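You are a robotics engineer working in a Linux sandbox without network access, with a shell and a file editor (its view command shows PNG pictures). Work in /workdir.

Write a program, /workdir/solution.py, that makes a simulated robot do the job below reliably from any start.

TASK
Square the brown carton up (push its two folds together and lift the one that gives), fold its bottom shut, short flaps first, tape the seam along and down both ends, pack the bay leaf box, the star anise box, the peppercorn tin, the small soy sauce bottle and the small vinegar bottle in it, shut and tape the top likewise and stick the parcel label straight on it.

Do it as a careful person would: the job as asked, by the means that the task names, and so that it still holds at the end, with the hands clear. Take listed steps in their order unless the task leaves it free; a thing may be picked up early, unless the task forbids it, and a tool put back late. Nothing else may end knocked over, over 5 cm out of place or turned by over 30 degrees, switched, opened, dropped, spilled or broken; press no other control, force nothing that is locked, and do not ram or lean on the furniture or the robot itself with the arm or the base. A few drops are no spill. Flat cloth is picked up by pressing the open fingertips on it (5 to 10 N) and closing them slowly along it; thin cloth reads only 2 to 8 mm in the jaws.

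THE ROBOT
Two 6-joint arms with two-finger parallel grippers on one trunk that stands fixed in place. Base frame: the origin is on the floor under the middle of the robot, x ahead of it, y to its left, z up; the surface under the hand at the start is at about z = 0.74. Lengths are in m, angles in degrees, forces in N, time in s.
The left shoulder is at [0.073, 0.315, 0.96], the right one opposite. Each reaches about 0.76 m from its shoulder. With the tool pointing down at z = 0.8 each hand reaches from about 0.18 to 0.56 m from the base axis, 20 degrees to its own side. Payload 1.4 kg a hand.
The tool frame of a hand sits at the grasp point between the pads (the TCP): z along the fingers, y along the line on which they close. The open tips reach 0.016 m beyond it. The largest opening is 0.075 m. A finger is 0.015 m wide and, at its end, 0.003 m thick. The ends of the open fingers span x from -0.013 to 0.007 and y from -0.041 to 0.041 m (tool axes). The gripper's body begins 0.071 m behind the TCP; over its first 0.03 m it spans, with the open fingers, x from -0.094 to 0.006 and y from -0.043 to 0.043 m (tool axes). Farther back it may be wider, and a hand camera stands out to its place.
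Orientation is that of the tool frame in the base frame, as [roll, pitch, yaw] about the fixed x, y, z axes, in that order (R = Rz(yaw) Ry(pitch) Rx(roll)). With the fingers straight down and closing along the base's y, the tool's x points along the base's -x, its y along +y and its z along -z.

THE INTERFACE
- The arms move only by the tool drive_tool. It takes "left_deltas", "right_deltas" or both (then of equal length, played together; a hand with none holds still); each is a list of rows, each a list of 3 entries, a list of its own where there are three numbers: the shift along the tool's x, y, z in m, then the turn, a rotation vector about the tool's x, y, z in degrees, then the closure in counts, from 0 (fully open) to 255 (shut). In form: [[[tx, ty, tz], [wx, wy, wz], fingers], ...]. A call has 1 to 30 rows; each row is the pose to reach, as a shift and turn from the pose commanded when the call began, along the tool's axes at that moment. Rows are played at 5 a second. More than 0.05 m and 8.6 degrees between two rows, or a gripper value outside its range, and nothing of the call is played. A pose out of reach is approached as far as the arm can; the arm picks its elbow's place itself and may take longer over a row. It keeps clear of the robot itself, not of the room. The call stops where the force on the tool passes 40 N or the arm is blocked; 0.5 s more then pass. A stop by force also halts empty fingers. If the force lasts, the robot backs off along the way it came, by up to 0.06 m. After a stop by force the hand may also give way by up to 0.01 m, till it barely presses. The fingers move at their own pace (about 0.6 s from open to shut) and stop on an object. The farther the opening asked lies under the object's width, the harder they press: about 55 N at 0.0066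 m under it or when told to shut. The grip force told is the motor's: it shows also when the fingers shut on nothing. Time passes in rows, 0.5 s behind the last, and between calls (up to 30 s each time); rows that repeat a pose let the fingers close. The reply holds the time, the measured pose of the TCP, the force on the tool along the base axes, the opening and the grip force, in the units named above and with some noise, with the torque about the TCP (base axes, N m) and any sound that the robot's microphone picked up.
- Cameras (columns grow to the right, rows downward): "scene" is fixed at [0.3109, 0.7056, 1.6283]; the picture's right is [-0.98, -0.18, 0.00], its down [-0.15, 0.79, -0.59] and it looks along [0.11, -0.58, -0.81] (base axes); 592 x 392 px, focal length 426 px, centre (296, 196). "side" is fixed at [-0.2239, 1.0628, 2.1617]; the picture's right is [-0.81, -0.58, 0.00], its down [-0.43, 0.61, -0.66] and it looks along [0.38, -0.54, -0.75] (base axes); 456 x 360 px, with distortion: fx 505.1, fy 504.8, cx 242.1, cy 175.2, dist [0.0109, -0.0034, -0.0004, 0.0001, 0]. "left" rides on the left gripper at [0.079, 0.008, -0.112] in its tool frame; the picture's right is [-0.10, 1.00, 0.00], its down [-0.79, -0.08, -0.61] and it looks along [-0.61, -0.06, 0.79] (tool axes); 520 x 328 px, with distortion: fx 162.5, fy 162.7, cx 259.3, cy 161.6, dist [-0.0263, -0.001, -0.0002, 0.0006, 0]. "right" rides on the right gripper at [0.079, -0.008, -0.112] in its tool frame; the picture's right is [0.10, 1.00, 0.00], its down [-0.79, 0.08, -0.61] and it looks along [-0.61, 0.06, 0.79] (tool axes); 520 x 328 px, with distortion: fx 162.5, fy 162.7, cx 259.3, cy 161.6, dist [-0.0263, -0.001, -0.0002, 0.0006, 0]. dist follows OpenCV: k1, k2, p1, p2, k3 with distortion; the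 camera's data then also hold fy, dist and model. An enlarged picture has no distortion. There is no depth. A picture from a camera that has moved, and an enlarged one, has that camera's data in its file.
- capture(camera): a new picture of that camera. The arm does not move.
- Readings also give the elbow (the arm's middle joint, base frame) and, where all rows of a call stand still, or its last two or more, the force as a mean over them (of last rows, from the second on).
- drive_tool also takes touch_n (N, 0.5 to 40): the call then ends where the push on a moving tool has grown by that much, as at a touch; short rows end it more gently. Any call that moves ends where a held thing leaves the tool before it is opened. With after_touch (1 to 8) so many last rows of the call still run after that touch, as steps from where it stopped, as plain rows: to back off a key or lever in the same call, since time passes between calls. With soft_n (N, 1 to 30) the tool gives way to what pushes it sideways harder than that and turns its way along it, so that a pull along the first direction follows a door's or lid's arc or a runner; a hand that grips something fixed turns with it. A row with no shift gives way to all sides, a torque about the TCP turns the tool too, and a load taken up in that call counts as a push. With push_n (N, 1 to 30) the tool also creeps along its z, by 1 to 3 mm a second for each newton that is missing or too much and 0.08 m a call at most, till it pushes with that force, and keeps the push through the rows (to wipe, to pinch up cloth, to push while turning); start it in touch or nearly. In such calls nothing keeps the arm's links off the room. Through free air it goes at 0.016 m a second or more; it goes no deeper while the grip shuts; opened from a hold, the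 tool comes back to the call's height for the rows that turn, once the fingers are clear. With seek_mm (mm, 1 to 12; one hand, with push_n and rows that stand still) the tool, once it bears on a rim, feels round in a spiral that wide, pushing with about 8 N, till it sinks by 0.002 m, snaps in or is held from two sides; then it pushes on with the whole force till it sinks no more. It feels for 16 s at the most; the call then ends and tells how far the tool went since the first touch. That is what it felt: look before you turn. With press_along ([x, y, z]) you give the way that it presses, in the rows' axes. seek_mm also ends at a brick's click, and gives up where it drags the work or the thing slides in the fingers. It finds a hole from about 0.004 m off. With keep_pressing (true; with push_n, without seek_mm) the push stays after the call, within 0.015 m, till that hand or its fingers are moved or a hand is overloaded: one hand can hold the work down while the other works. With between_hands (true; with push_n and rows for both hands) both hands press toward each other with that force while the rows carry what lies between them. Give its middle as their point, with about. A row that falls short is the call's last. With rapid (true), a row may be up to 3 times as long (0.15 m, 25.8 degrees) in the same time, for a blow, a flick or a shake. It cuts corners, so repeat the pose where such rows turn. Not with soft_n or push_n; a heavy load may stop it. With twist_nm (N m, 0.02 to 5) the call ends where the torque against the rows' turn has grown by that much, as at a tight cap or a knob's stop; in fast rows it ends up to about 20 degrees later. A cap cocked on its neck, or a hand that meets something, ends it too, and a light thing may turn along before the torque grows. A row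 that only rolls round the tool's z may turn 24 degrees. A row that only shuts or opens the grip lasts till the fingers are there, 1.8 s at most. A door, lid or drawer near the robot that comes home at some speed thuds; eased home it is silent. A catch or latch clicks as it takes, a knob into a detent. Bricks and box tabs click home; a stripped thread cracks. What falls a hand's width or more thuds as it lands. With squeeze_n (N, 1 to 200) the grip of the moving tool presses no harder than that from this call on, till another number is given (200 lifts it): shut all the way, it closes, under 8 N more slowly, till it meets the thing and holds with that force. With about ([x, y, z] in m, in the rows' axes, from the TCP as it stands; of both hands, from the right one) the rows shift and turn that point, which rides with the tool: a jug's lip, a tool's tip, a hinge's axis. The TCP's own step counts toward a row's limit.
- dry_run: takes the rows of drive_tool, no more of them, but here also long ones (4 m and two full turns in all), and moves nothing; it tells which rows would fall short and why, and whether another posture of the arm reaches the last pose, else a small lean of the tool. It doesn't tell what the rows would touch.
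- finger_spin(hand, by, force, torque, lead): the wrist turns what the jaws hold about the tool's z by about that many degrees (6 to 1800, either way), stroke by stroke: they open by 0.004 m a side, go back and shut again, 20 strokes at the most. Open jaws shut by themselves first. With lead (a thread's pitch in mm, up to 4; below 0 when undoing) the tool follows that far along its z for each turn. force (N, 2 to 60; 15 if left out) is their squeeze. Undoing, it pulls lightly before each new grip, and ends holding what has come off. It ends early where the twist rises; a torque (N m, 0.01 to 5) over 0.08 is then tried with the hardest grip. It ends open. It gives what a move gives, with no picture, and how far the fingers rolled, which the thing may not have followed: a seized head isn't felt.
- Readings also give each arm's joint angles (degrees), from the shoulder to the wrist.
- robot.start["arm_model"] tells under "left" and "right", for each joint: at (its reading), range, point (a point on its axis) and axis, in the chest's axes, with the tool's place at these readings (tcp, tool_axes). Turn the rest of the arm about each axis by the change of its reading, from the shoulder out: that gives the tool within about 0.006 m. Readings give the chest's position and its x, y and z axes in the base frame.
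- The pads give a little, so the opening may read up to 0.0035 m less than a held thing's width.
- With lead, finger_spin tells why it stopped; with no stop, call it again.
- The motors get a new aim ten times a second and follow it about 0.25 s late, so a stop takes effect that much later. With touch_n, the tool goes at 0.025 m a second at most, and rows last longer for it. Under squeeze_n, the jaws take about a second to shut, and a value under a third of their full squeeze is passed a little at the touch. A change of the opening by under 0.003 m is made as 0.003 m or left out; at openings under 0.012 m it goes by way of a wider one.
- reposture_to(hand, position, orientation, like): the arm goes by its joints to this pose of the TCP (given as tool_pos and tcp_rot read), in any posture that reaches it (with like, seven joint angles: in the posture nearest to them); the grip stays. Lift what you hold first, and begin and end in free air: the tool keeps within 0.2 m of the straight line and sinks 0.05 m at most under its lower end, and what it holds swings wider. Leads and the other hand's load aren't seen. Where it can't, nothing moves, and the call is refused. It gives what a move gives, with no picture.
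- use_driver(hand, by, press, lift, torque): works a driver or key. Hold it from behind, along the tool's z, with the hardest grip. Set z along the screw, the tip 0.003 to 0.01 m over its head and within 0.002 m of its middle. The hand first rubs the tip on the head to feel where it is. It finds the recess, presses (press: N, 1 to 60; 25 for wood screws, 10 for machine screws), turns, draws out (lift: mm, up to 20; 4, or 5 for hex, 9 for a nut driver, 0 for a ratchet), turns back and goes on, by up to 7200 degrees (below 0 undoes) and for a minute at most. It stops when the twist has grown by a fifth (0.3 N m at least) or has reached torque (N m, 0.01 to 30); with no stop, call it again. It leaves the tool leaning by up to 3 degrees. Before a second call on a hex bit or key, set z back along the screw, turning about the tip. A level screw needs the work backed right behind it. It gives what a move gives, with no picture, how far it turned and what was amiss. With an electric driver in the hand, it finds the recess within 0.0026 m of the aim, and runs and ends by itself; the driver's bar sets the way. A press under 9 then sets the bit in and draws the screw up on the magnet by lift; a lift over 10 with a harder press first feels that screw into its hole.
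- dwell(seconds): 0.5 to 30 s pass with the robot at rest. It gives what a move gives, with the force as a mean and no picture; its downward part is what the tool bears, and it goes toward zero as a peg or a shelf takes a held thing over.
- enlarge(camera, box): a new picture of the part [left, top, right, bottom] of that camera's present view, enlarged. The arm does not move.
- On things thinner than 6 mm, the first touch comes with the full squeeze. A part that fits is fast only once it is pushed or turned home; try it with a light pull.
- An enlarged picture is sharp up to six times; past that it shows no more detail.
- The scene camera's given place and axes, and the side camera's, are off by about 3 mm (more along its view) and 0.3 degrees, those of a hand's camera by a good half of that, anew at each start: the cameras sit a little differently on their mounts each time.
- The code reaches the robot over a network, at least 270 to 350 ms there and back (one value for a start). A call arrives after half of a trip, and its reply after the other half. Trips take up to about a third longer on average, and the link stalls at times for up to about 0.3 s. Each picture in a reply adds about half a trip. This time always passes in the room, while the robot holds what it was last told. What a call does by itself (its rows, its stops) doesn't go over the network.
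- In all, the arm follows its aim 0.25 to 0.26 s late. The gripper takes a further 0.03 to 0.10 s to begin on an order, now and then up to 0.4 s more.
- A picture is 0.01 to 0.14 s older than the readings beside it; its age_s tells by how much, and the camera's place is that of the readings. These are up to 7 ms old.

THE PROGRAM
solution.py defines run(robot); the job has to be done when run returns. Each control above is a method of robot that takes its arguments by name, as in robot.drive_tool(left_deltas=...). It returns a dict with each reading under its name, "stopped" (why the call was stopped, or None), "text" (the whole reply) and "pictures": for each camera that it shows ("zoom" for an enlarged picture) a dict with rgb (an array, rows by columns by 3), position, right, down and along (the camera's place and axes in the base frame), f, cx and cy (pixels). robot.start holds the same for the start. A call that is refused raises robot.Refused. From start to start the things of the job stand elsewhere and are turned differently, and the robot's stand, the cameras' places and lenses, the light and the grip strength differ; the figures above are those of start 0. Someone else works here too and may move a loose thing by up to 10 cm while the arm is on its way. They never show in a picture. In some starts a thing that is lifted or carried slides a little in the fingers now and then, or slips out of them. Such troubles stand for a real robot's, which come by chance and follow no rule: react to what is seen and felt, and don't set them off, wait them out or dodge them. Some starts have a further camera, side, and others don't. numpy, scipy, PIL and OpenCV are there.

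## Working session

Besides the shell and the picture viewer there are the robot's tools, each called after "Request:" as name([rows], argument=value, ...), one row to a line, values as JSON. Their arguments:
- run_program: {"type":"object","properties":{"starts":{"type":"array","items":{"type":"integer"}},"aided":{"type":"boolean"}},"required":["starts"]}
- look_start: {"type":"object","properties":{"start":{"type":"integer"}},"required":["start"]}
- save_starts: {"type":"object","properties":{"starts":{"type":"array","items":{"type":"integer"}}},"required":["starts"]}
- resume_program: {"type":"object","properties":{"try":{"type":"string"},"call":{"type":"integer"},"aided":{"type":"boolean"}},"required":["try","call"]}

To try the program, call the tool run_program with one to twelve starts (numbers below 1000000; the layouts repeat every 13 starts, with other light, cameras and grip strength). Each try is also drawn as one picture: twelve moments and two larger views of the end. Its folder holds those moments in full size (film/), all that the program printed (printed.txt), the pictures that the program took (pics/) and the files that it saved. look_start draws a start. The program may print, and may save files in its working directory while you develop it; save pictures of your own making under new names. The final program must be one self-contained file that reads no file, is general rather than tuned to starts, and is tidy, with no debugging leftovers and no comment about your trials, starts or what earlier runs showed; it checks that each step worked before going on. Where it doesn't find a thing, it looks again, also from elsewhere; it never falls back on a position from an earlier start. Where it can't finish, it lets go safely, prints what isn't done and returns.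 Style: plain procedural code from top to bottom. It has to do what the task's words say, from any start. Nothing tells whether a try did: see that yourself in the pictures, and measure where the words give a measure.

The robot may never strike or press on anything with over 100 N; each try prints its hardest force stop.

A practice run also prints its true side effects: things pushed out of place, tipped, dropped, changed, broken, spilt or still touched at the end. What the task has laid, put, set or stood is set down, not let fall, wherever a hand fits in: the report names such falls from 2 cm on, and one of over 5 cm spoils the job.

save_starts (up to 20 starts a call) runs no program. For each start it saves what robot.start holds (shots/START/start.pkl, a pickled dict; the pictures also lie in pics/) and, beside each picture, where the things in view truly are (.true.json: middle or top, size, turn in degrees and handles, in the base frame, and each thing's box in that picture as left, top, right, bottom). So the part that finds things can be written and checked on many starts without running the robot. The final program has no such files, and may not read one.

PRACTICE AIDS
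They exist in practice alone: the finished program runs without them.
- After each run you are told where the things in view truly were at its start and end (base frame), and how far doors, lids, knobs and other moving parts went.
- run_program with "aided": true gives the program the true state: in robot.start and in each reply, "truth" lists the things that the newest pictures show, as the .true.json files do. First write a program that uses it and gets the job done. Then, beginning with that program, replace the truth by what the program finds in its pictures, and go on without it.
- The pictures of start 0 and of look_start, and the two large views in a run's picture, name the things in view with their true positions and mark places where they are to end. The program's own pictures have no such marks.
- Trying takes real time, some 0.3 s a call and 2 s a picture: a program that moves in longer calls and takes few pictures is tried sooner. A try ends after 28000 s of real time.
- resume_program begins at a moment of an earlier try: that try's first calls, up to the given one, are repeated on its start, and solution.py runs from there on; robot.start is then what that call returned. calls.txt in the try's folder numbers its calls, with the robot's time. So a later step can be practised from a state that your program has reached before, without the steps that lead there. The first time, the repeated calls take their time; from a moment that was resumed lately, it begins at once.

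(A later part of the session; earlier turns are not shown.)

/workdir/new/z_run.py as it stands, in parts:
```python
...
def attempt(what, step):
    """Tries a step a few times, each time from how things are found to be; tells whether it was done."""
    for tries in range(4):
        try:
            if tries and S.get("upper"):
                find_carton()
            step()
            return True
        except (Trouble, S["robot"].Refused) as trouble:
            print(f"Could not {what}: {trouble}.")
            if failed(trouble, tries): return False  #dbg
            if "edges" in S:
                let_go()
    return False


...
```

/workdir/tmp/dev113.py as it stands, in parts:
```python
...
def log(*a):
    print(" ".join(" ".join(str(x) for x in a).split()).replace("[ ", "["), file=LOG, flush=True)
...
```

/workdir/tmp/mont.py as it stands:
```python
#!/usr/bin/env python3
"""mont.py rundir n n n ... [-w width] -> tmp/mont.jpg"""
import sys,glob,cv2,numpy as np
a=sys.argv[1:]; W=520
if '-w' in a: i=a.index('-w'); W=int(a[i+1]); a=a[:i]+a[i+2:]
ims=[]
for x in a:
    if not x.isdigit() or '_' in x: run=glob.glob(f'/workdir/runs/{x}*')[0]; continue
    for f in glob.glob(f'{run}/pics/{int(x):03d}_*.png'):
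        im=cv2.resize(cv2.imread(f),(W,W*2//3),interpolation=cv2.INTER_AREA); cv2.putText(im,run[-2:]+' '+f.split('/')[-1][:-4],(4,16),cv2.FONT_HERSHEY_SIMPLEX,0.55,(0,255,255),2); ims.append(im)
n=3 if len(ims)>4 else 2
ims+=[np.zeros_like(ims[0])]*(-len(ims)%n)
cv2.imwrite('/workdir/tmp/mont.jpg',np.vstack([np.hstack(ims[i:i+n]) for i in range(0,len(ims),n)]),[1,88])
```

```bash
cd /workdir && grep -n -A70 "CHECK 6" runs/118_start1010/log.txt | cut -c1-250 | head -80; cat new/l_turn.py
```

```text
135:CHECK 6 turn it over t=945.6 cpu=98 18:42 356MB
136-take peppercorn tin score 1.0 tool [0.341 -0.591 -0.731]
137-seen peppercorn tin [0.485 0.359 0.772] 0 0.85 miss [-5 7] -65 [0.52 0.52 0.33 0.32 0.29]
138-took 0.0486 [0 0 -1]
139-carton [403 41] moved [0 1] 1 0.28/0.72/358 miss [2 2] 0
140-put [-2 0 -2] 0.0486
141-in peppercorn tin [-4 4 -6] c=[325 28 792] y=189 t=90 lw=90 B:l90,f90,b90 T:l-0,r-1,f-0,b0
142-take star anise box score 1.0 tool [0.58 -0.278 -0.766]
143-seen star anise box [0.487 0.266 0.764] 65 0.82 miss [-4 5] -0 [0.56 0.56 0.49 0.49 0.34]
144-took 0.0 [-2 1 -2]
145-seen star anise box [0.541 0.273 0.764] 62 0.54 miss [-3 4] -2 [0.54 0.53 0.43 0.41 0.01]
146-take small vinegar bottle score 1.0 tool [0.433 0.25 -0.866]
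147-seen small vinegar bottle [0.581 0.316 0.784] 0 0.87 miss [-5 7] -65 [0.57 0.57 0.57 0.56 0. ]
148-took 0.0422 [-1 1 -2]
149-staging room 0.85
150-down 40 [1 2 7] 0.0422
151-put [-2 -1 -2] 0.0422
152-staging [378 400]
153-take small vinegar bottle score 0.86 tool [-0.021 0.12 -0.993]
154-seen small vinegar bottle [0.376 0.399 0.78 ] 0 0.93 miss [-6 4] 24 [0.62 0.59 0.59 0.59 0.22]
155-took 0.0252 [0 -1 -1]
156-said 1067.3 stopped in row 6 (left hand): the held thing left the tool; the commanded pose is now the measured one
157-FAILED the arm stopped in row 6 (left hand): the held thing left the tool; the commanded pose is now the measured one [' if ways_to_take(name, grip[None])[2].max() < 0.1 or not take_good(name, grip[None], [0]):', ' File "solution.py", line 2336, 
158-last: ['left_joint angles: [-6.9, 14.4, 0.0, 103.4, 61.8, 95.3, -88.5]', 'right_joint angles: [-8.2, -23.7, 0.0, 119.1, 61.8, 87.6, -9.7]', "left joints allow a turn about the tool's z of: [20.0, -220.0]", 'stopped in row 6 (left hand): the held 
159-carton [403 42] moved [0 1] 0 0.30/1.00/501 miss [1 2] 0
160-seen small vinegar bottle [0.377 0.401 0.78 ] 0 0.69 miss [-5 7] 22 [0.09 0.08 0.07 0.03]
161-take small vinegar bottle score 0.86 tool [-0.021 0.12 -0.993]
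162-seen small vinegar bottle [0.377 0.399 0.78 ] 0 0.93 miss [-5 5] 22 [0.61 0.59 0.59 0.2 0.14]
163-took 0.0252 [-1 0 -1]
164-said 1120.6 stopped in row 6 (left hand): the held thing left the tool; the commanded pose is now the measured one
165-FAILED the arm stopped in row 6 (left hand): the held thing left the tool; the commanded pose is now the measured one [' if ways_to_take(name, grip[None])[2].max() < 0.1 or not take_good(name, grip[None], [0]):', ' File "solution.py", line 2336, 
166-last: ['left_joint angles: [-6.9, 15.5, 0.0, 105.8, 58.4, 95.4, -88.2]', 'right_joint angles: [-8.3, -23.8, 0.0, 119.1, 61.8, 87.6, -9.8]', "left joints allow a turn about the tool's z of: [20.0, -220.0]", 'stopped in row 6 (left hand): the held 
# ---------------------------------------------------------------- turning the carton over

PIVOT, HEEL = np.array([0.0, 0.078, HALF[2] - 0.018]), np.array([0.0, 0.003 - HALF[1], -ON_FLAPS])
WAIST, REACH = PIVOT * [1, 0.2, 1], np.linalg.norm(PIVOT - HEEL)
ON_END = pose([0, 0, END - ON_FLAPS], rot(X, 90))
END_GRIPS = np.array([flap_grip(*option) for option in long_flap_grips(("far", "near"), range(-40, 41, 10), 0.02)])


def nips(hand):
    """Tool poses, in a level frame on the axis that the carton swings about, with a corner of the lower pad on a long wall and the other finger above it."""
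    s, poses, corners, own = SIDE[hand], [], [], hand_balls(WIDE)
    swept = [block(pose(NONE, rot(X, angle)) @ pose(-PIVOT), [-ON_SIDE, -END, -ON_FLAPS], [ON_SIDE, END, TOP]) for angle in range(0, 91, 15)]
    for skew, tilt, roll in itertools.product((-45, -30, -15, 15, 30, 45), (50, 60, 70), (-105, -90, -75, 75, 90, 105)):
        R = leaning(90 + 90 * s + skew, tilt, roll)
        corner = TIP + [-0.01 * s * np.sign(R[0, 0]), -WIDE / 2 * np.sign(R[2, 1]), 0]
        T = tip_at(s * ON_SIDE * X, R, corner)
        if WIDE * abs(R[2, 1]) > 0.056 and abs(R[0, 0]) > 0.24 and (gaps(apply(T, own[:, :3]), swept) - own[:, 3])[own[:, 2] < -0.03].min() > 0.011:
            poses.append(T)
            corners.append(corner)
    return np.array(poses), np.array(corners)


def swing(B, then):
    """The way of that level frame, for a carton that stands at B and is to lie on its end where it would stand at then."""
    first, heel = B @ pose(PIVOT), apply(then @ ON_END, HEEL) * (X + Y) + TABLE * UP
    arc = [pose(heel + REACH * (cos(a) * UP - sin(a) * then[:3, 1]), then[:3, :3]) for a in np.linspace(0, math.degrees(math.acos((PIVOT[1] + END - 0.004) / REACH)), 7)]
    top = moved(first, (TABLE + REACH + 0.012 - first[2, 3]) * UP)
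    return [first] + line(first, top, 0.02) + line(top, moved(arc[0], 0.012 * UP), 0.03, 8.0) + arc[1:]


def upturned(B):
    return B @ pose(NONE, rot(X, 180))


def tumble(B, W, n):
    """Poses of the carton, just clear of the table, from lying on an end to standing at W."""
    corners = np.array(list(itertools.product([0], [-END, END], [-ON_BOTTOM, ON_FLAPS])))
    path = []
    for s in np.linspace(0, 1, n):
        R = rot(UP, s * wrap(yaw_of(W) - yaw_of(B))) @ B[:3, :3] @ rot(X, 90 * s)
        path.append(pose([*(B[:2, 3] + s * (W[:2, 3] - B[:2, 3])), TABLE + 0.015 - (corners @ R[2]).min()], R))
    return path


def end_grip(B, W, there):
    """The room, the hand, the number of its grip and the landing for standing the carton up from its end."""
    flaws = 2 * np.abs(END_GRIPS[:, 1, 3]) - 0.2 * np.abs(END_GRIPS[:, 2, 2])
    return best_tipping(B, room_for(B, END_GRIPS, room("carton")), W, there, flaws, lambda T, k: np.array(tumble(B, T, 13)) @ END_GRIPS[k])


def nip_options(F):
    """For each hand the nips that it has room for on the carton, in the level frame F: their poses, their corners and that room."""
    blocks, options = room("carton"), {}
    for hand in HANDS:
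        poses, corners = nips(hand)
        score = np.min([ease(hand, F @ pose(shift) @ poses, blocks, (), WIDE) for shift in (0.035 * SIDE[hand] * X, NONE, 0.1 * UP)], 0)
        options[hand] = [v[score > min(0.5, score.max() - 0.1)] for v in (poses, corners, score)]
    return options


def nip_scores(options, way):
    blocks = room("carton")
    return {hand: np.min([first] + [ease(hand, T @ poses, blocks, (), WIDE) for T in way[::-3][:4] + [way[-1] @ pose(0.035 * SIDE[hand] * X)]], 0)
            for hand, (poses, _, first) in options.items()}


def carry(spot, goal, way_of):
    """Nips the standing carton between two pads beside a spot, takes it along way_of(where it stands, the place that goal chooses) and returns that place."""
    for _ in range(4):
        B = S["things"]["carton"]
        options = nip_options(B @ pose(spot))
        then = goal(B, options)
        grips = {hand: [v[score.argmax()] for v in options[hand][:2]] for hand, score in nip_scores(options, way_of(B, then)).items()}
        log("  nip room", [score.max().round(2) for score in nip_scores(options, way_of(B, then)).values()])  #dbg
        for hand, (T, _) in grips.items():
            travel(hand, B @ pose(spot + 0.035 * SIDE[hand] * X + 0.01 * UP) @ T, room(), WIDE)
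        if find_carton():
            break
    way = way_of(S["things"]["carton"], then)

    def nip(F, force, off=0.0):
        out = {hand: SIDE[hand] * F[:3, 0] for hand in HANDS}
        servo({hand: effort(moved(F @ T, off * out[hand]), -force * out[hand], np.cross(F[:3, :3] @ T[:3, :3] @ corner, -force * out[hand]), out[hand] * (force > 0), corner)
               for hand, (T, corner) in grips.items()}, 0.012)
        misses = D["misses"]  #dbg
        if max(np.abs(m).max() for m in misses.values()) > 0.012: log("  nip", mm(F[:3, 3]), force, *[mm(m @ F[:3, :3]) for m in misses.values()])  #dbg

    for force, off in ((0, 0.02), (0, 0.01), (0, 0.006), (3, 0), (8, 0)):
        nip(way[0], force, off)
    for F in way[1:]:
        nip(F, 8)
    for force, off in ((3, 0), (0, 0.01), (0, 0.035)):
        nip(way[-1], force, off)
    return then


def end_place(B, options, W, there):
    """Where the carton that stands at B is best laid on its end."""
    def further(then):
        score, _, _, landing = end_grip(upturned(then @ ON_END), W, there)
        fuss = np.add(apart(B, then), apart(then, landing)) @ [0.25, 0.0008]
        return min(*[score.max() for score in nip_scores(options, swing(B, then)).values()], score, 0.75) - fuss

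    needs, places = [(hand, inv(B) @ swing(B, B)[-1] @ options[hand][0], WIDE, None) for hand in HANDS], []
    for hand, score in zip(HANDS, there.max(0)):
        ends = backed(upturned(ON_END) @ END_GRIPS[score > min(0.7, score.max() - 0.05)][::3], 0.06)
        places.append(best_place([(hand, ends, 0.045, None)] + needs, ON_FLAPS, np.arange(30, 131, 10), further, 0.025))
    log("  end place", round(max(place[1] for place in places), 2))  #dbg
    return max(places, key=lambda place: place[1])[0]


def lay_on_end(W, there):
    """Lifts the carton so that it swings between the two pads, and lowers it onto its right end."""
    then = carry(PIVOT, lambda B, options: end_place(B, options, W, there), swing)
    S["things"]["carton"] = then
    expect(upturned(then @ ON_END), OPEN, SHUT)
    find_carton()
    if stands():
        raise Trouble("the carton has not swung onto its end")


def stand_from_end(W, there):
    """Pinches a long flap of the carton that lies on its end, and stands it on its bottom."""
    _, hand, k, landing = end_grip(S["things"]["carton"], W, there)
    log("  end grip", hand, round(_, 2), mm(END_GRIPS[k, :3, 3]), END_GRIPS[k, :3, 2], mm(landing[:2, 3]), round(yaw_of(landing)))  #dbg
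    rest(OTHER[hand])
    pinch({hand: END_GRIPS[k]}, 55)
    way = tumble(S["things"]["carton"], landing, 25)
    expect(landing, OPEN, SHUT)
    play({hand: [T @ END_GRIPS[k] for T in way]})
    go(hand, moved(landing @ END_GRIPS[k], -0.003 * UP), step=0.004)
    let_flaps_go([hand], 0.03)
    find_carton()
    log("  stood", truth_line("stood"))  #dbg
    if not stands():
        raise Trouble("the carton has fallen back")


def turn_over():
    W, there = landings(ON_BOTTOM, END_GRIPS)
    if S["upper"] == SHUT:
        lay_on_end(W, there)
    if not stands():
        stand_from_end(W, there)
    slide_to(packing_place())
    let_flaps_go(HANDS, 0.03)
```

```bash
cd /workdir && grep -h -B1 "^took" runs/118_*/log.txt | grep -A1 -E "vinegar|soy" | grep took | awk '{print $2}' | sort | uniq -c | tr '\n' ' '; echo; sed -n 1,135p new/m_pack.py; ls runs/118_start1010/ runs/118_start1009 | grep -v ck | tr '\n' ' '
```

```text
      1 0.0       1 0.0243       4 0.0252       7 0.0253       1 0.0254       8 0.0255       1 0.0257       1 0.0288       1 0.0413       1 0.0415       1 0.0416       1 0.0417       3 0.0418       2 0.0419       1 0.0421       1 0.0422 
# ---------------------------------------------------------------- packing

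PAD, FLOOR = np.array([-0.004, 0.0, 0.006]), CARD - HALF[2]
HOLDS = {"bay leaf box": (0.022, 14), "star anise box": (0.029, 14), "peppercorn tin": (0.044, 20), "small soy sauce bottle": (0.078, 25), "small vinegar bottle": (0.078, 25)}


def good_grip(name, lean, along=0.0, tilt=0.0, lower=0.0):
    """The tool's pose in the frame of one of the goods, closing across it and leaning toward its -y."""
    return tip_at([0, along, HOLDS[name][0] - lower - GOODS[name]["size"][2] / 2], rot(Y, tilt) @ leaning(-90, lean), PAD)


def girth(name, grip):
    """How wide one of the goods is where a grip takes it; a bottle's cap is narrower than its body."""
    return 0.025 if apply(grip, PAD)[2] > 0.025 else GOODS[name]["size"][0]


def slots():
    """For each of the goods its pose in the carton as it is let go, and the grip that gets it there.

    All keep out of the left end, which the short flap there swings through."""
    def by_reach(*names):
        return sorted(names, key=lambda name: np.linalg.norm((S["things"][name][:3, 3] - ARM["left"]["point"][0])[:2]) if name in S["things"] else 0)

    (lower, upper), (near, far), places = by_reach(*list(GOODS)[:2]), by_reach(*list(GOODS)[3:]), {}
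    for name, x, y, z, tilt, lean in (("peppercorn tin", -0.04, -0.072, 0, 17, 43), (near, 0.025, 0.016, -CARD, -4, -7), (lower, 0.031, None, 0, -14, 40),
                                      (far, -0.03, 0.008, -CARD, 6, -4), (upper, 0.029, None, GOODS[lower]["size"][2], -12, 40)):
        size = GOODS[name]["size"]
        middle = y or max(-0.067, size[1] / 2 + 0.009 - HALF[1])
        P = pose([x, middle, FLOOR + z + size[0] / 2 * sin(abs(tilt))], rot(Y, tilt)) @ pose(size[2] / 2 * UP)
        places[name] = P, good_grip(name, lean, 0 if y else -0.067 - middle)
    return places


def entry(P, grip):
    """Poses of the tool from over the flaps down to a slot.

    A steep hand leans more while it is high up, where the wrist would be at its end, and keeps its bottle off the boxes till it is nearly down."""
    T, rise = P @ grip, ON_FLAPS + 0.025 - P[2, 3] + np.linalg.norm(grip[:3, 3]) / 2 + 0.02
    more = max(0, 24 + math.degrees(math.asin(grip[1, 2])))
    return [tip_at(apply(T, PAD) + [0, 0.01 * (more > 0 and height > 0.02), height], rot(X, -more * ramp(height, 0.07, rise)) @ T[:3, :3], PAD)
            for height in (rise, 0.75 * rise, 0.5 * rise, 0.25 * rise, 0.012, 0.003, 0)]


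def good_balls(name):
    x, y, z = GOODS[name]["size"] / 2
    return np.array([[0, b * (y - x), c * max(z - x, 0), 1.15 * x] for b in (-1, 1) for c in (-1, 1)])


def ways_to_take(name, grips):
    """The frames that one of the goods can be given where it stands, each with each of the grips, and the room that the hand has for them."""
    T = S["things"][name]
    frames = np.repeat(T @ pose(NONE, rot(UP, np.arange(0.0, 360, 10 if GOODS[name]["round"] else 180))), len(grips), 0)
    grips = np.tile(grips, (len(frames) // len(grips), 1, 1))
    blocks = room(name, "tray")
    score = np.min([ease("left", moved(frames @ grips, above * UP), blocks, (), girth(name, grips[0]) + 0.02) for above in (0, 0.04, 0.09)], 0)
    return frames, grips, np.minimum(score, 20 * (0.38 - np.abs((frames @ grips)[:, 2, 1])))


def any_grips(name):
    """Grips for moving one of the goods, and their flaws.

    A bottle is taken by its body where there is room; what has toppled is taken at a slant, or else from above."""
    shifts = [0] if GOODS[name]["round"] else (-0.012, 0, 0.012)
    standing = [(range(-10, 56, 5), lower) for lower in (0.04 * ("bottle" in name), 0)]
    toppled = [(leans, HOLDS[name][0] - 0.031) for leans in ((-45, -40, 40, 45, 50), (-105, -90, -75, 75, 90, 105))]
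    for leans, lower in standing if S["things"][name][2, 2] > 0.9 else toppled:
        grips = np.array([good_grip(name, lean, along, tilt, lower) for lean in leans for along in shifts for tilt in (0, -14, 14)])
        if ways_to_take(name, grips)[2].max() > 0.4:
            break
    return grips, 1.2 * np.abs(grips[:, 2, 1])


def take_good(name, grips, flaws):
    """Grips one of the goods with the best of some grips and lifts it; tells whether it was still in its place for that."""
    frames, grips, score = ways_to_take(name, grips)
    k = (np.minimum(score, 0.75) + 0.1 * score - np.resize(flaws, len(score))).argmax()
    log("  take", name, "score", score[k].round(2), "tool", (frames[k] @ grips[k])[:3, 2])  #dbg
    if score[k] < -0.3:
        raise Trouble(f"the {name} is out of reach")
    grip, spin, wide, higher = grips[k], inv(S["things"][name]) @ frames[k], girth(name, grips[k]), 0.0
    travel("left", moved(frames[k] @ grip, 0.085 * UP), room(), WIDE)
    for _ in range(4):
        if not look_again(name, ["left"]):
            return False
        T = S["things"][name] @ spin @ pose(higher * UP) @ grip
        S["opening"]["left"] = min(wide + 0.024, WIDE)
        go("left", moved(T, 0.035 * UP), step=0.015)
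        settle("left", moved(T, 0.035 * UP))
        go("left", moved(told("left"), -0.035 * UP), step=0.01)
        settle("left", T, 3)
        jaws("left", 0.0, squeeze_n=HOLDS[name][1])
        log("  took", width("left"), mm(tip_of("left") - apply(T, TIP)))  #dbg
        if -0.008 < width("left") - wide < (0.0035 if wide < 0.03 else 0.008):
            S["things"][name] = S["things"][name] @ spin
            hold("left", name, grip, good_balls(name))
            go("left", moved(T, 0.01 * UP), moved(T, 0.1 * UP), step=0.02)
            return True
        higher += 0.004 * np.sign(width("left") - wide)
        jaws("left", min(wide + 0.024, WIDE))
        go("left", moved(T, 0.085 * UP), step=0.02)
    raise Trouble(f"the {name} could not be gripped")


def put_good(way):
    """Takes what the left hand holds down a way of tool poses, lets it go and comes back."""
    name = S["held"]["left"]["name"]
    for T in way[:1] + way[:-1]:
        miss = servo({"left": effort(T)}, 0.015)["left"]
        if np.abs(miss).max() > 0.005: log("  down", mm(T[2, 3] - way[-1][2, 3]), mm(miss), width("left"))  #dbg
    miss = servo({"left": effort(way[-1], -1.5 * UP, free=UP)})["left"]
    log("  put", mm(miss), width("left"))  #dbg
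    if miss[2] > 0.016:
        raise Trouble(f"the {name} does not go down to its place")
    jaws("left", width("left") + 0.01)
    empty("left")
    for T in way[-3::-1]:
        servo({"left": effort(T)}, 0.02)


def stand_good(P):
    """Stands what the left hand holds at P, on the table or the tray."""
    name, grip = S["held"]["left"]["name"], S["held"]["left"]["grip"]
    way = [moved(P @ grip, height * UP) for height in (0.09, 0.04, 0.012, 0.003, 0)]
    travel("left", way[0], room())
    put_good(way)
    S["things"][name] = pose(P[:3, 3]) if GOODS[name]["round"] and P[2, 2] > 0.9 else P


def staging_place(name, next_grip):
    """A free place on the table, if possible well off its edge, where the left hand can put down what it holds and take it with the next grip.

    What has toppled and is held from above stays lying, turned so that it can be taken at a slant."""
    size, held, blocks = GOODS[name]["size"], S["held"]["left"], room()
    lying = abs(held["grip"][2, 2]) < 0.4
    P = flat_poses(lattice((S["edges"][0] + 0.06, -0.1), (0.58, S["edges"][1] + TABLE_LENGTH - 0.07), 0.025, np.arange(0, 360, 15)), TABLE + size[0 if lying else 2] / 2).reshape(-1, 24, 4, 4)
runs/118_start1009: calls.txt film film.png log.txt m0.jpg m1.jpg pics printed.txt rec01.pkl rec02.pkl rec03.pkl rec04.pkl solution.py  runs/118_start1010/: calls.txt film film.png log.txt m0.jpg m1.jpg pics printed.txt rec01.pkl solution.py 
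```

```bash
cd /workdir && ls runs/118_start1010/pics | grep png | sort -n | tail -32 | tr '\n' ' '; tail -45 runs/118_start1010/calls.txt | awk '{printf "%s:%s:%s ", $1,$2,substr($4,1,3)}'; echo;  grep -h -A3 "take small vinegar" runs/118_start101[1-9]/log.txt | grep -E "take|took" | cut -c1-90 | paste - - | head -20
```

```text
502_zoom.png 503_zoom.png 504_right.png 519_left.png 520_scene.png 522_zoom.png 523_zoom.png 524_left.png 531_zoom.png 532_zoom.png 533_left.png 535_zoom.png 536_zoom.png 537_left.png 556_zoom.png 557_zoom.png 558_left.png 564_zoom.png 565_zoom.png 574_zoom.png 575_zoom.png 576_left.png 577_right.png 578_zoom.png 579_zoom.png 580_left.png 582_left.png 586_zoom.png 587_zoom.png 588_left.png 594_zoom.png 595_zoom.png 514:1047.0:dri 515:1048.3:dri 516:1049.3:dri 517:1050.6:dri 518:1052.2:dri 519:1055.2:dri 520:1055.6:enl 521:1056.2:enl 522:1056.7:cap 523:1059.0:dri 524:1060.1:dri 525:1061.8:dri 526:1064.3:dri 527:1067.3:dri 528:1067.7:enl 529:1068.3:enl 530:1070.3:dwe 531:1071.4:dri 532:1072.8:dri 533:1075.1:dri 534:1076.2:rep 535:1081.6:dri 536:1082.7:dri 537:1084.2:dri 538:1084.5:enl 539:1085.1:enl 540:1085.6:cap 541:1086.2:cap 542:1088.1:enl 543:1088.7:enl 544:1089.3:cap 545:1096.1:dri 546:1096.5:cap 547:1105.3:dri 548:1108.7:dri 549:1109.1:enl 550:1109.6:enl 551:1110.2:cap 552:1112.6:dri 553:1113.7:dri 554:1115.4:dri 555:1117.7:dri 556:1120.6:dri 557:1120.9:enl 558:1121.5:enl 
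take small vinegar bottle score 0.88 tool [-0. 0.122 -0.993]	took 0.0255 [0 0 -2]
take small vinegar bottle score 0.8 tool [0.035 -0.06 -0.998]	took 0.0252 [2 0 1]
take small vinegar bottle score 0.66 tool [0.078 -0.093 -0.993]	took 0.0255 [-1 0 -2]
take small vinegar bottle score 0.65 tool [0.021 0.12 -0.993]	took 0.0255 [0 0 -1]
take small vinegar bottle score 1.0 tool [0.587 -0.493 -0.643]	took 0.0419 [1 1 0]
take small vinegar bottle score 0.85 tool [0.021 -0.12 -0.993]	took 0.0253 [-2 1 -3]
take small vinegar bottle score 0.67 tool [0.078 -0.093 -0.993]	took 0.0 [3 2 6]
take small vinegar bottle score 0.52 tool [0.078 -0.093 -0.993]	took 0.0288 [-1 -1 -5]
take small vinegar bottle score 1.0 tool [0.664 -0.242 -0.707]	took 0.0415 [-2 1 -3]
take small vinegar bottle score 0.85 tool [0.021 -0.12 -0.993]	took 0.0257 [-1 1 -3]
take small vinegar bottle score 1.0 tool [0.542 -0.455 -0.707]	took 0.0418 [-2 -1 -3]
take small vinegar bottle score 0.85 tool [0.061 -0.106 -0.993]	took 0.0253 [0 0 1]
take small vinegar bottle score 0.79 tool [0.021 0.12 -0.993]	took 0.0253 [0 0 -1]
```

```bash
cd /workdir && python3 tmp/mont.py 118_start1010 556 557 558 564 565 586 587 588 594 595 -w 620
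```

```text
(no output)
```

View /workdir/tmp/mont.jpg

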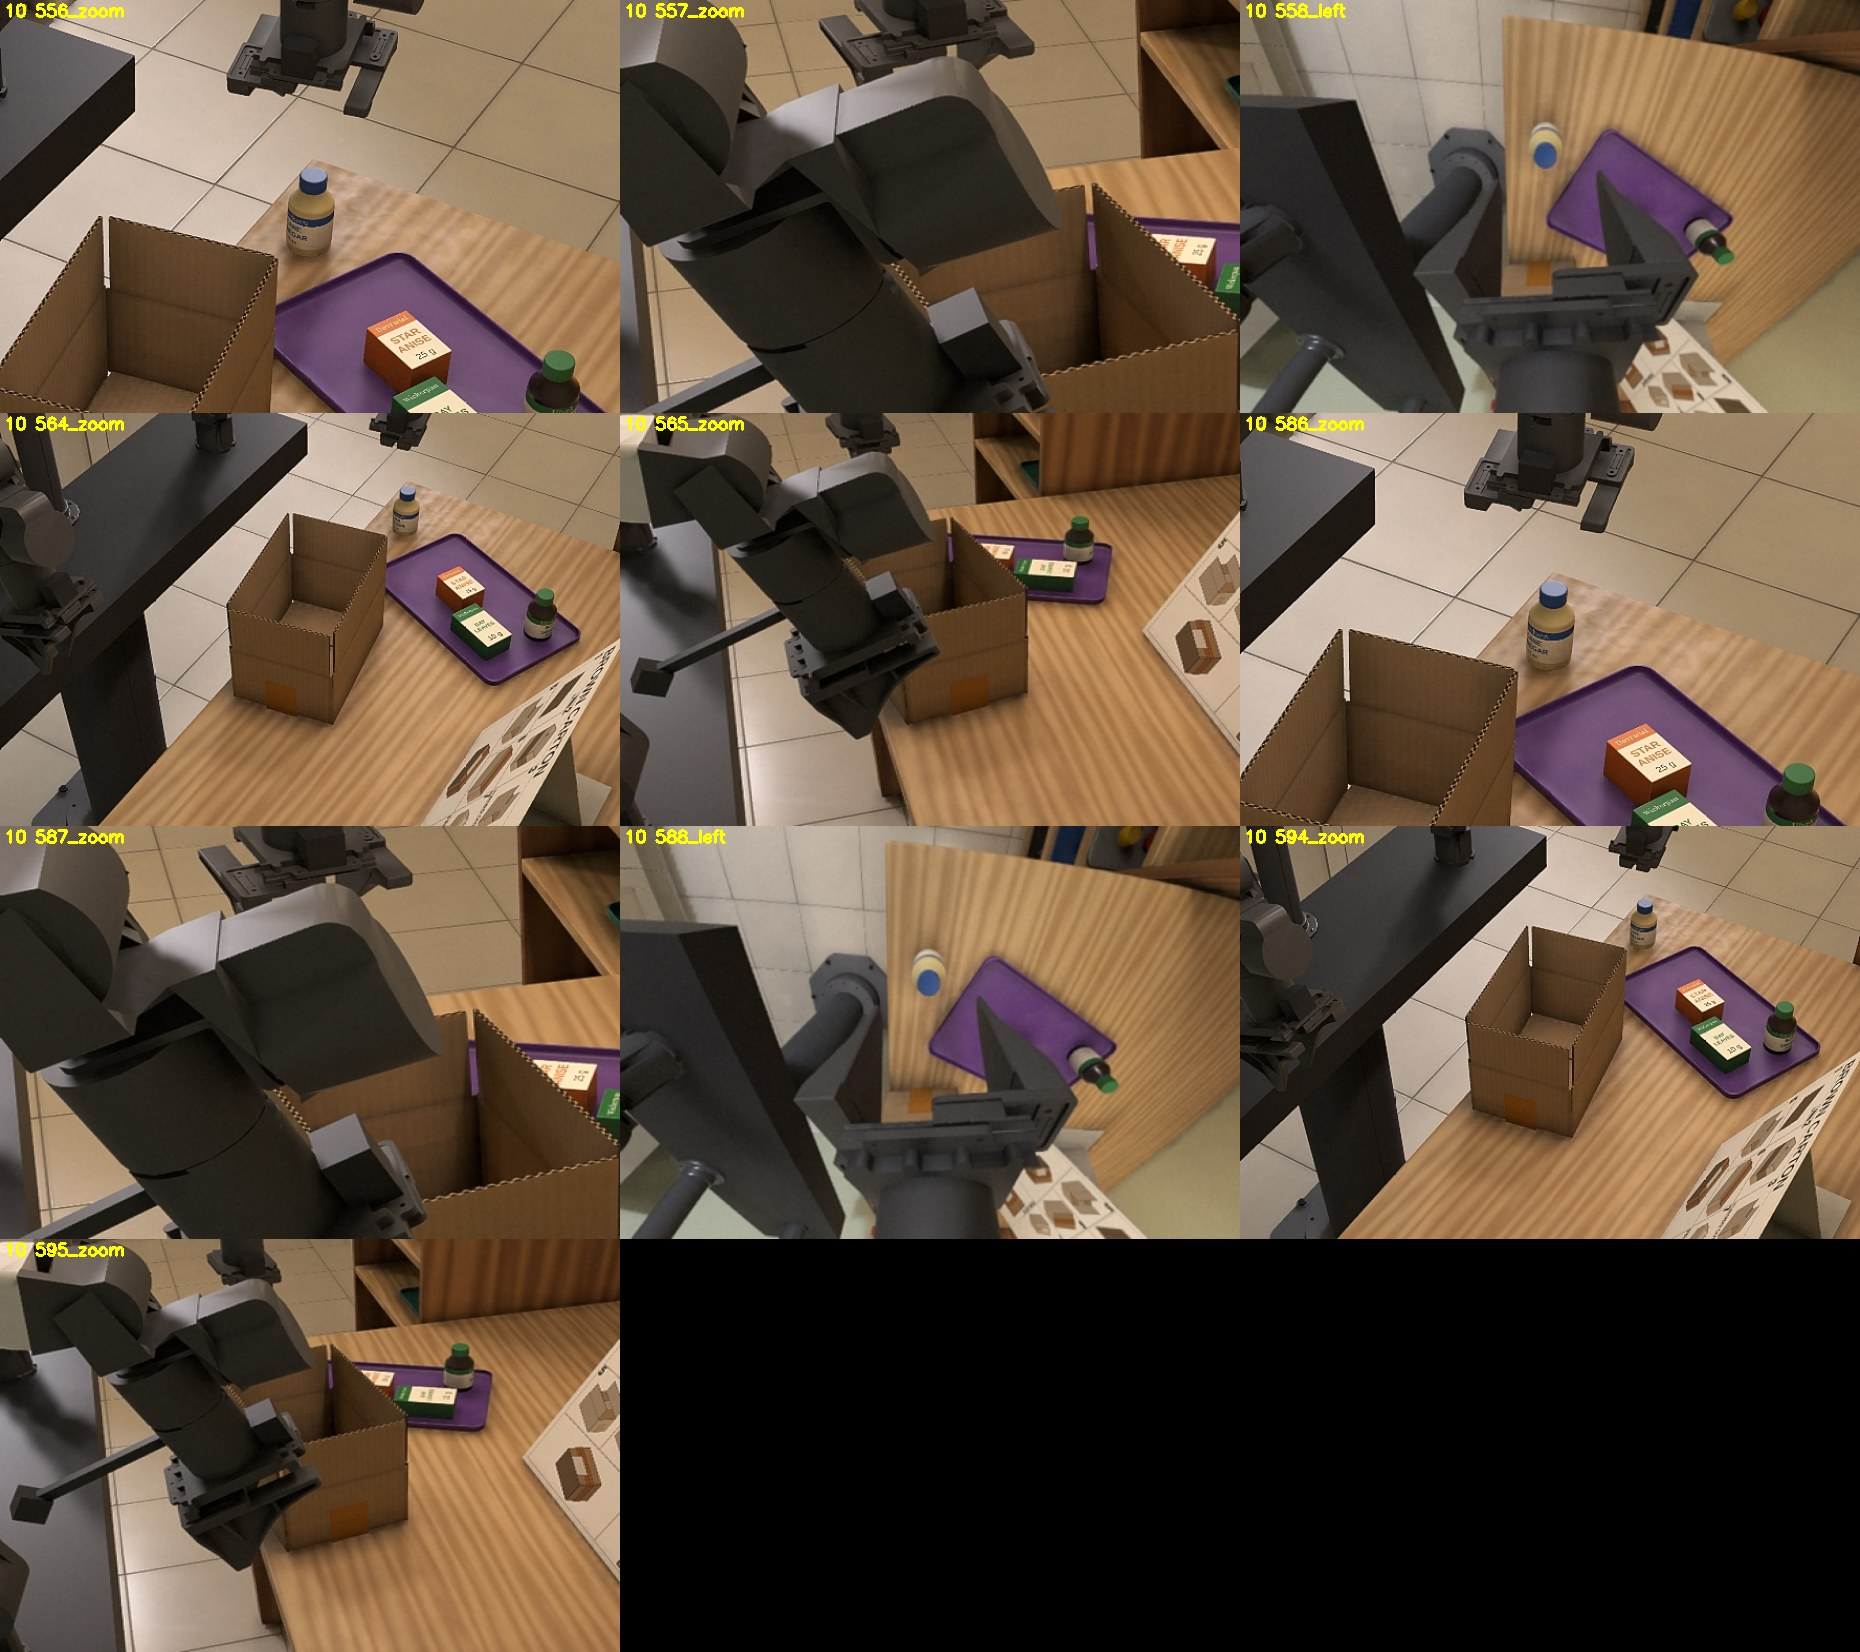

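```bash
cd /workdir && for f in $(grep -l "held thing left" runs/*/printed.txt); do echo "$(dirname $f | cut -d/ -f2): $(grep 'held thing left' $f | sed -E 's/Could not //; s/: the arm stopped in//; s/: the held.*//' | uniq -c | tr -s ' ' | tr '\n' ';')"; done | cut -c1-220 | tail -50; grep -n "def search" -A32 new/g_room.py | cut -c1-220
```

```text
102_start42:  1 lay the tape gun ready row 4 (right hand);
103_start55:  1 pack the goods row 7 (left hand); 1 pack the goods row 6 (left hand);
104_start66:  1 turn it over row 5 (right hand);
104_start69:  1 pack the goods row 6 (left hand);
107_start77:  1 pack the goods row 6 (left hand);
107_start90:  1 tape its bottom row 5 (right hand);
108_start100:  1 pack the goods row 4 (left hand);
108_start94:  1 lay the label on it row 5 (right hand); 1 put the tape gun back row 3 (right hand);
109_start130:  1 pack the goods row 6 (left hand);
109_start133:  1 pack the goods row 4 (left hand);
109_start139:  1 pack the goods row 9 (left hand);
110_start1009:  1 pack the goods row 6 (left hand);
113_start1002:  1 pack the goods row 6 (left hand);
113_start96:  1 pack the goods row 12 (left hand); 1 tape its top row 6 (right hand);
116_start1014:  1 tape its bottom row 1 (right hand);
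116_start1015:  1 put the tape gun back row 4 (right hand);
116_start1019:  1 lay the tape gun ready row 4 (right hand);
117_start1012:  1 <run_path>.Trouble row 7 (right hand);
117_start1013:  1 <run_path>.Trouble row 8 (right hand);
117_start1017:  1 <run_path>.Trouble row 8 (right hand);
118_start1010:  2 pack the goods row 6 (left hand);
68:def search(name, pictures, near=None, within=0.13, step=0.012, any_way=False):
69-    """A thing's pose and whether it shows clearly; it is sought near a place if one is given."""
70-    low, high = ((0.25, -0.7), (0.8, 0.75)) if near is None else (near[:2] - within, near[:2] + within)
71-    pictures = [without(picture, known_blocks(name, "feeder" if name == "label" else "tray")) for picture in pictures]
72-    if name == "carton":
73-        T, score = find_flat(pictures, np.maximum(low, (0.3, -0.15)), np.minimum(high, (0.66, 0.4)), S["things"].get(name))
74-    elif name == "board":
75-        T, score = find(pictures, BOARD_PROBES, TABLE + 0.005, (0.52, -0.3), (0.85, 0.25), np.arange(-18, 19, 6), 1.5 * step, BOARD)
76-    elif name == "gun":
77-        T, score = find(pictures, GUN_PROBES, GUN_LYING, low, high, np.arange(-180, 180, 12), 1.5 * step)
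78-    elif name == "label":
79-        T, score = find(pictures, np.vstack([LABEL_PROBES, weighed(FEEDER_PROBES, 0.5)]), TABLE + 0.075, low, high, np.arange(-140, -39, 10), 1.3 * step)
80-    elif name == "tray":
81-        T, score = find(pictures, TRAY_PROBES, TABLE + 0.012, np.maximum(low, (0.3, 0)), high, np.arange(0, 180, 7.5), step)
82-    else:
83-        T, score = find_good(name, pictures, low, high, step, any_way)
84-    log("  seen", name, T[:3, 3], round(yaw_of(T)), round(score, 2), true_miss(name, T), D.pop("pooled", ""))  #dbg
85-    search_seen(name, pictures, T, score)  #dbg
86-    return T, score > 0.4
87-
88-
89-def find_all(pictures):
90-    things, S["edges"] = {}, table_edges(pictures)
91-    S["things"] = things
92-    for name in ["carton", "board", "gun", "label", "tray", *sorted(GOODS, key=lambda name: "tin" in name)]:
93-        near = things["tray"][:3, 3] if name in GOODS else None
94-        T, clear = search(name, pictures, near, 0.15)
95-        if not clear:
96-            T, clear = search(name, glance(T[:3, 3], 0.3) + pictures, near, 0.2, 0.008)
97-        if not clear:
98-            raise Trouble(f"the {name} is not to be seen")
99-        things[name] = T
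100-    things["feeder"] = things["label"]
```

```bash
cd /workdir && ls runs/118_start1009/pics | grep png | sort -n | tail -42 | tr '\n' ' '; awk '$2>784' runs/118_start1009/calls.txt | awk '{printf "%s:%s:%s ", $1,$2,substr($4,1,3)}'
```

```text
333_scene.png 339_scene.png 341_scene.png 343_scene.png 345_scene.png 347_scene.png 349_scene.png 351_scene.png 353_scene.png 355_scene.png 357_scene.png 359_scene.png 361_scene.png 363_scene.png 365_scene.png 367_scene.png 369_scene.png 371_scene.png 373_scene.png 375_scene.png 386_zoom.png 387_left.png 391_zoom.png 392_left.png 393_right.png 398_zoom.png 399_left.png 400_right.png 431_zoom.png 432_left.png 433_right.png 434_zoom.png 445_zoom.png 446_left.png 447_right.png 450_zoom.png 451_left.png 452_right.png 476_zoom.png 477_left.png 478_right.png 479_zoom.png 366:784.1:dwe 367:791.1:dri 368:795.8:dri 369:796.1:enl 370:796.6:cap 371:797.1:cap 372:799.8:dri 373:800.8:dri 374:801.8:dri 375:803.1:dri 376:804.5:dri 377:805.8:dri 378:807.1:dri 379:808.4:dri 380:809.6:dri 381:810.8:dri 382:812.0:dri 383:813.3:dri 384:814.6:dri 385:815.9:dri 386:817.2:dri 387:818.5:dri 388:819.9:dri 389:821.5:dri 390:822.8:dri 391:824.1:dri 392:825.5:dri 393:827.0:dri 394:828.6:dri 395:830.1:dri 396:831.9:dri 397:833.6:dri 398:835.0:dri 399:836.5:dri 400:838.2:dri 401:838.5:enl 402:839.0:cap 403:839.5:cap 404:841.7:enl 405:843.7:dwe 406:844.7:dri 407:845.9:dri 408:848.4:dri 409:852.2:dri 410:853.3:dri 411:854.5:dri 412:856.8:dri 413:860.6:dri 414:860.9:enl 415:861.4:cap 416:861.9:cap 417:869.9:dri 418:874.1:dri 419:874.4:enl 420:874.9:cap 421:875.4:cap 422:878.0:dri 423:879.3:dri 424:880.4:dri 425:881.8:dri 426:883.3:dri 427:884.5:dri 428:885.7:dri 429:887.0:dri 430:888.4:dri 431:889.6:dri 432:891.1:dri 433:892.5:dri 434:894.0:dri 435:895.4:dri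 436:897.0:dri 437:898.4:dri 438:899.8:dri 439:901.5:dri 440:903.0:dri 441:904.6:dri 442:906.0:dri 443:907.5:dri 444:907.8:enl 445:908.2:cap 446:908.7:cap 447:911.1:enl 
```

```bash
cd /workdir && python3 tmp/mont.py 118_start1009 398 399 400 431 432 433 434 445 450 476 477 479 -w 620
```

```text
(no output)
```

View /workdir/tmp/mont.jpg

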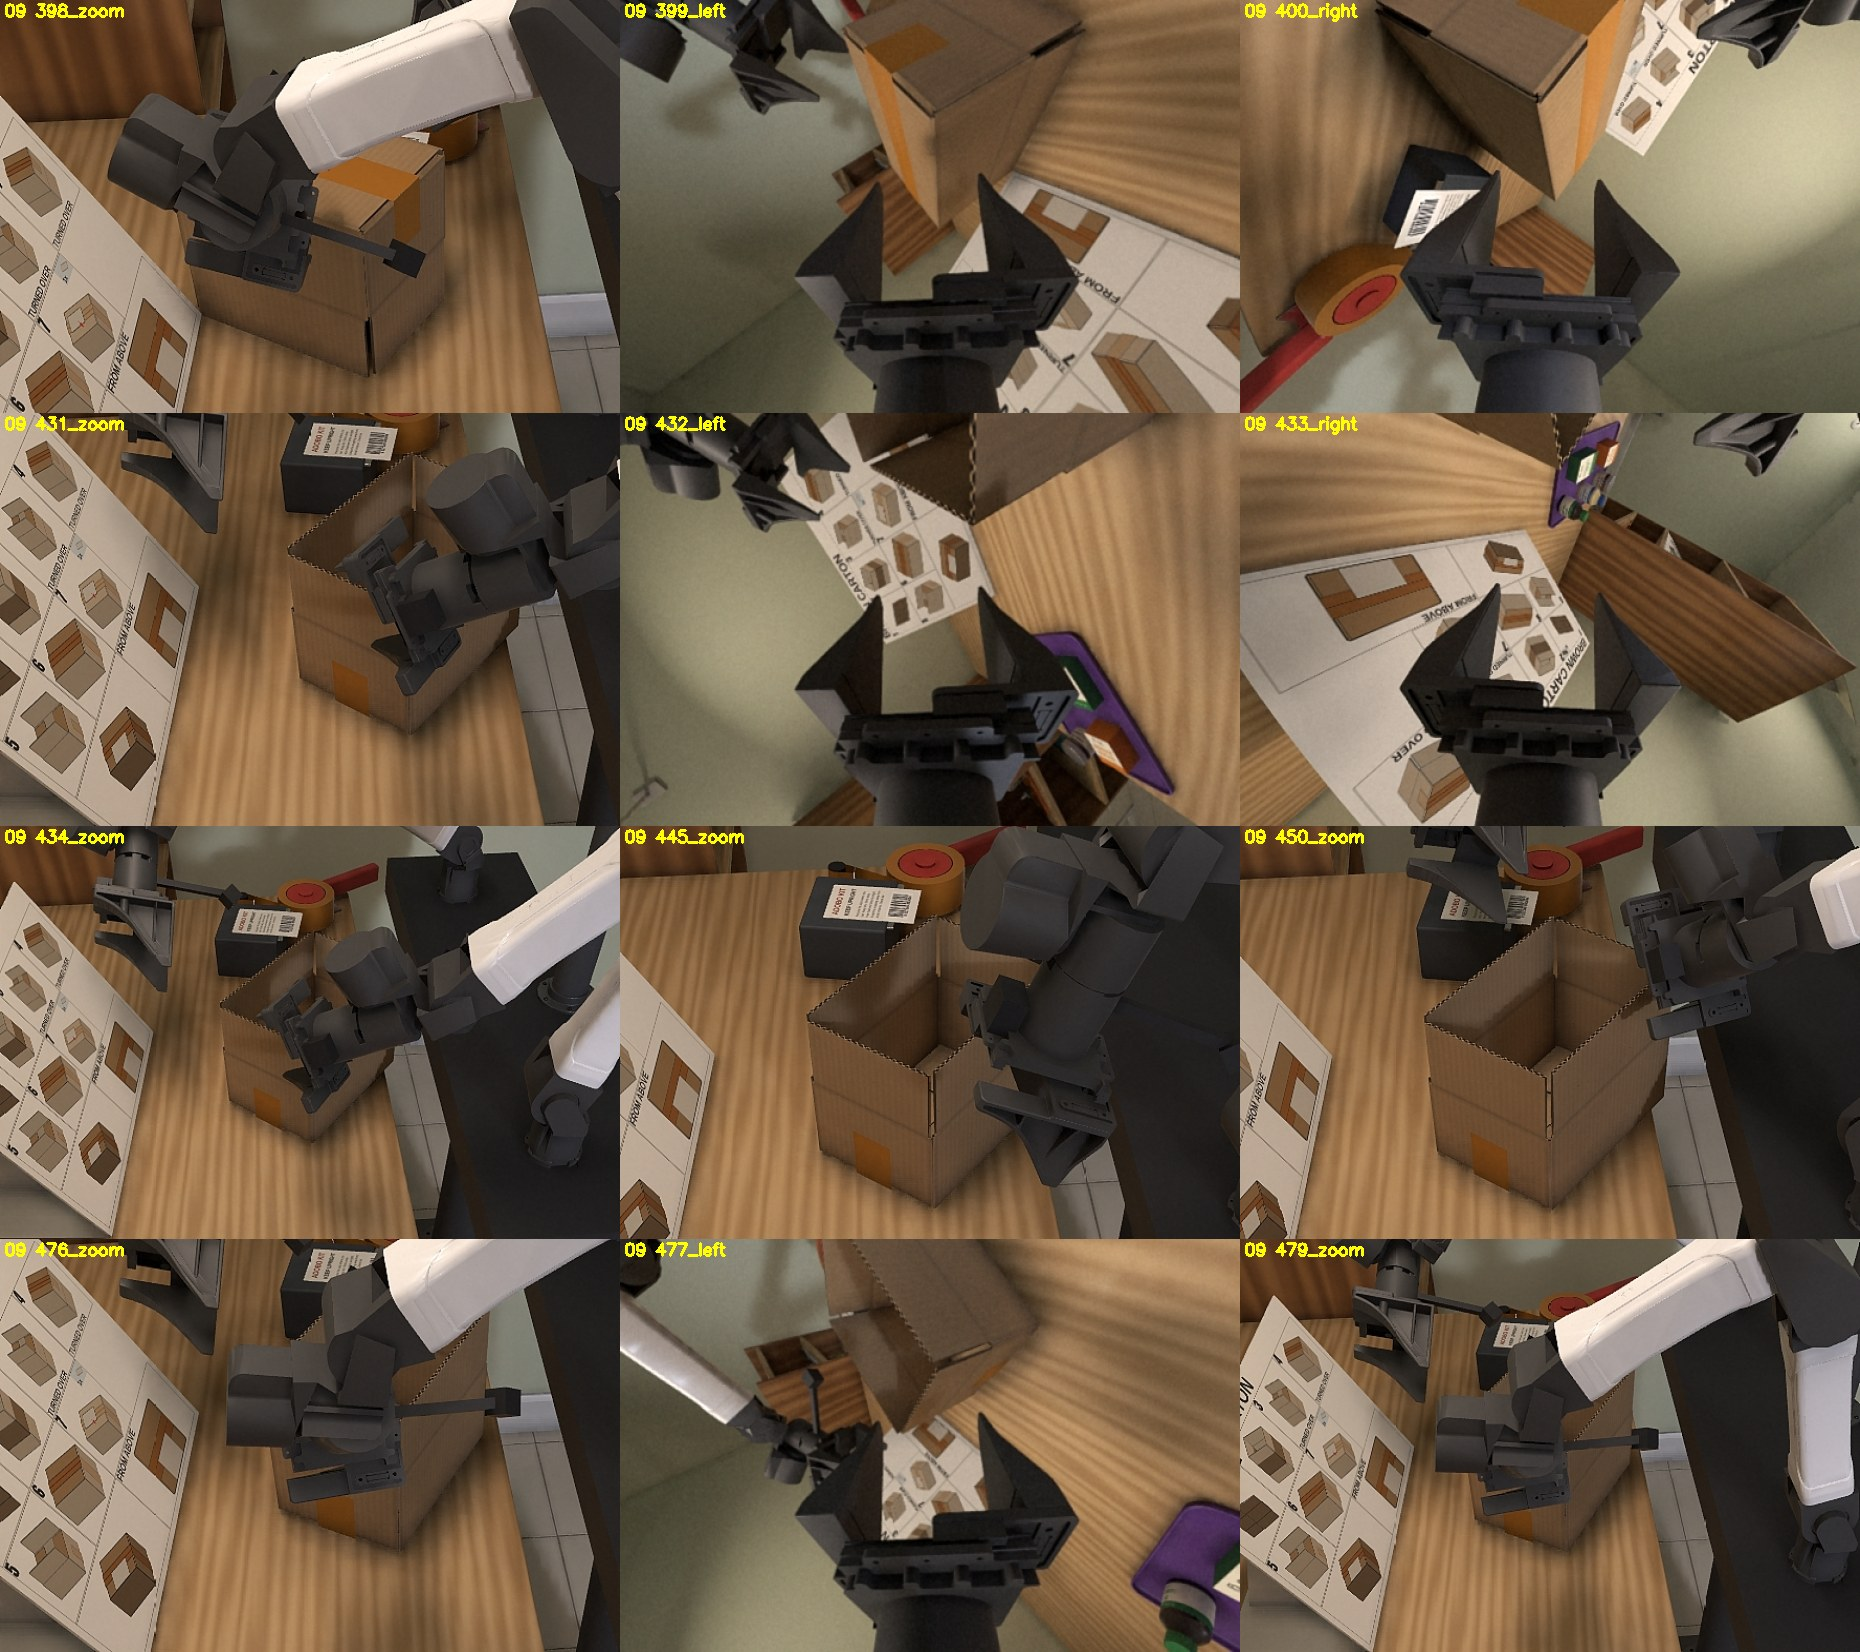

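```bash
cd /workdir && python3 - <<'E'
import glob,re
for f in sorted(glob.glob('runs/1[01][0-9]_start*/log.txt')):
    t=open(f).read()
    if 'CHECK 5' not in t: continue
    part=t.split('CHECK 5')[1].split('CHECK 6')[0]
    L=[l for l in part.split('\n') if l.startswith('nip [')]
    Z=[]
    for l in L:
        n=[int(x) for x in re.findall(r'-?\d+',l)]
        if max(abs(n[6]),abs(n[9]))>=10: Z.append((n[2],n[3],n[6],n[9]))
    print(f.split('/')[1], 'thud' if 'thud' in part else '', 'FAILED' if 'FAILED' in part else '', Z[:9]) if Z or 'thud' in part or 'FAILED' in part else None
print(len(glob.glob('runs/1[01][0-9]_start*/log.txt')))
E
```

```text
102_start43   [(928, 8, 13, 11)]
102_start48   [(928, 0, -15, -5)]
103_start57   [(928, 8, 14, 9)]
103_start58  FAILED [(969, 8, 9, -13), (928, 8, 9, 21), (928, 3, 7, 25), (928, 0, -16, 31), (928, 0, -8, 30)]
103_start62   [(928, 0, -10, 11)]
103_start63   [(928, 8, 12, 9)]
104_start65   [(928, 8, 16, 7), (928, 0, -14, -3), (928, 0, -13, -3)]
104_start66  FAILED [(928, 8, 12, 1), (928, 0, -15, 1)]
104_start73   [(917, 8, -14, -7)]
107_start76  FAILED []
107_start77  FAILED [(928, 8, 15, 9), (928, 0, -19, -6)]
107_start88   [(928, 8, 13, 6), (928, 0, -13, -3)]
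107_start89   [(928, 8, 13, 9), (928, 0, -13, -9)]
107_start90   [(928, 0, -13, -4)]
108_start101   [(917, 8, -18, -6)]
108_start91   [(917, 8, -13, -10), (936, 8, -19, 3), (928, 8, 13, 11)]
108_start93   [(928, 0, -8, -12)]
108_start96   [(917, 8, -15, -4)]
108_start97   [(917, 8, -16, -5)]
108_start98   [(928, 0, -14, -2)]
109_start131   [(928, 8, 15, 16), (928, 0, -13, -7)]
109_start137   [(995, 8, 2, 14)]
113_start1001   [(928, 8, 14, 7)]
113_start1002   [(928, 0, -7, -12)]
113_start1003   [(928, 8, 13, 7), (928, 0, -14, -2)]
113_start141   [(928, 8, 13, 10), (928, 0, -3, -15)]
118_start1009 thud FAILED [(958, 8, 24, 13), (944, 8, 22, 22), (928, 8, 29, 31), (928, 3, 28, 30), (928, 0, -36, -25), (928, 0, -16, -11), (898, 8, 17, 7), (936, 8, 14, 0), (928, 0, -12, -8)]
118_start1010   [(928, 0, -13, -6)]
118_start1012   [(928, 8, 14, 10), (928, 0, -14, -8)]
118_start1013   [(928, 8, 12, 11)]
118_start1017   [(928, 8, 12, 13)]
118_start1019   [(928, 8, 13, 10)]
113
```

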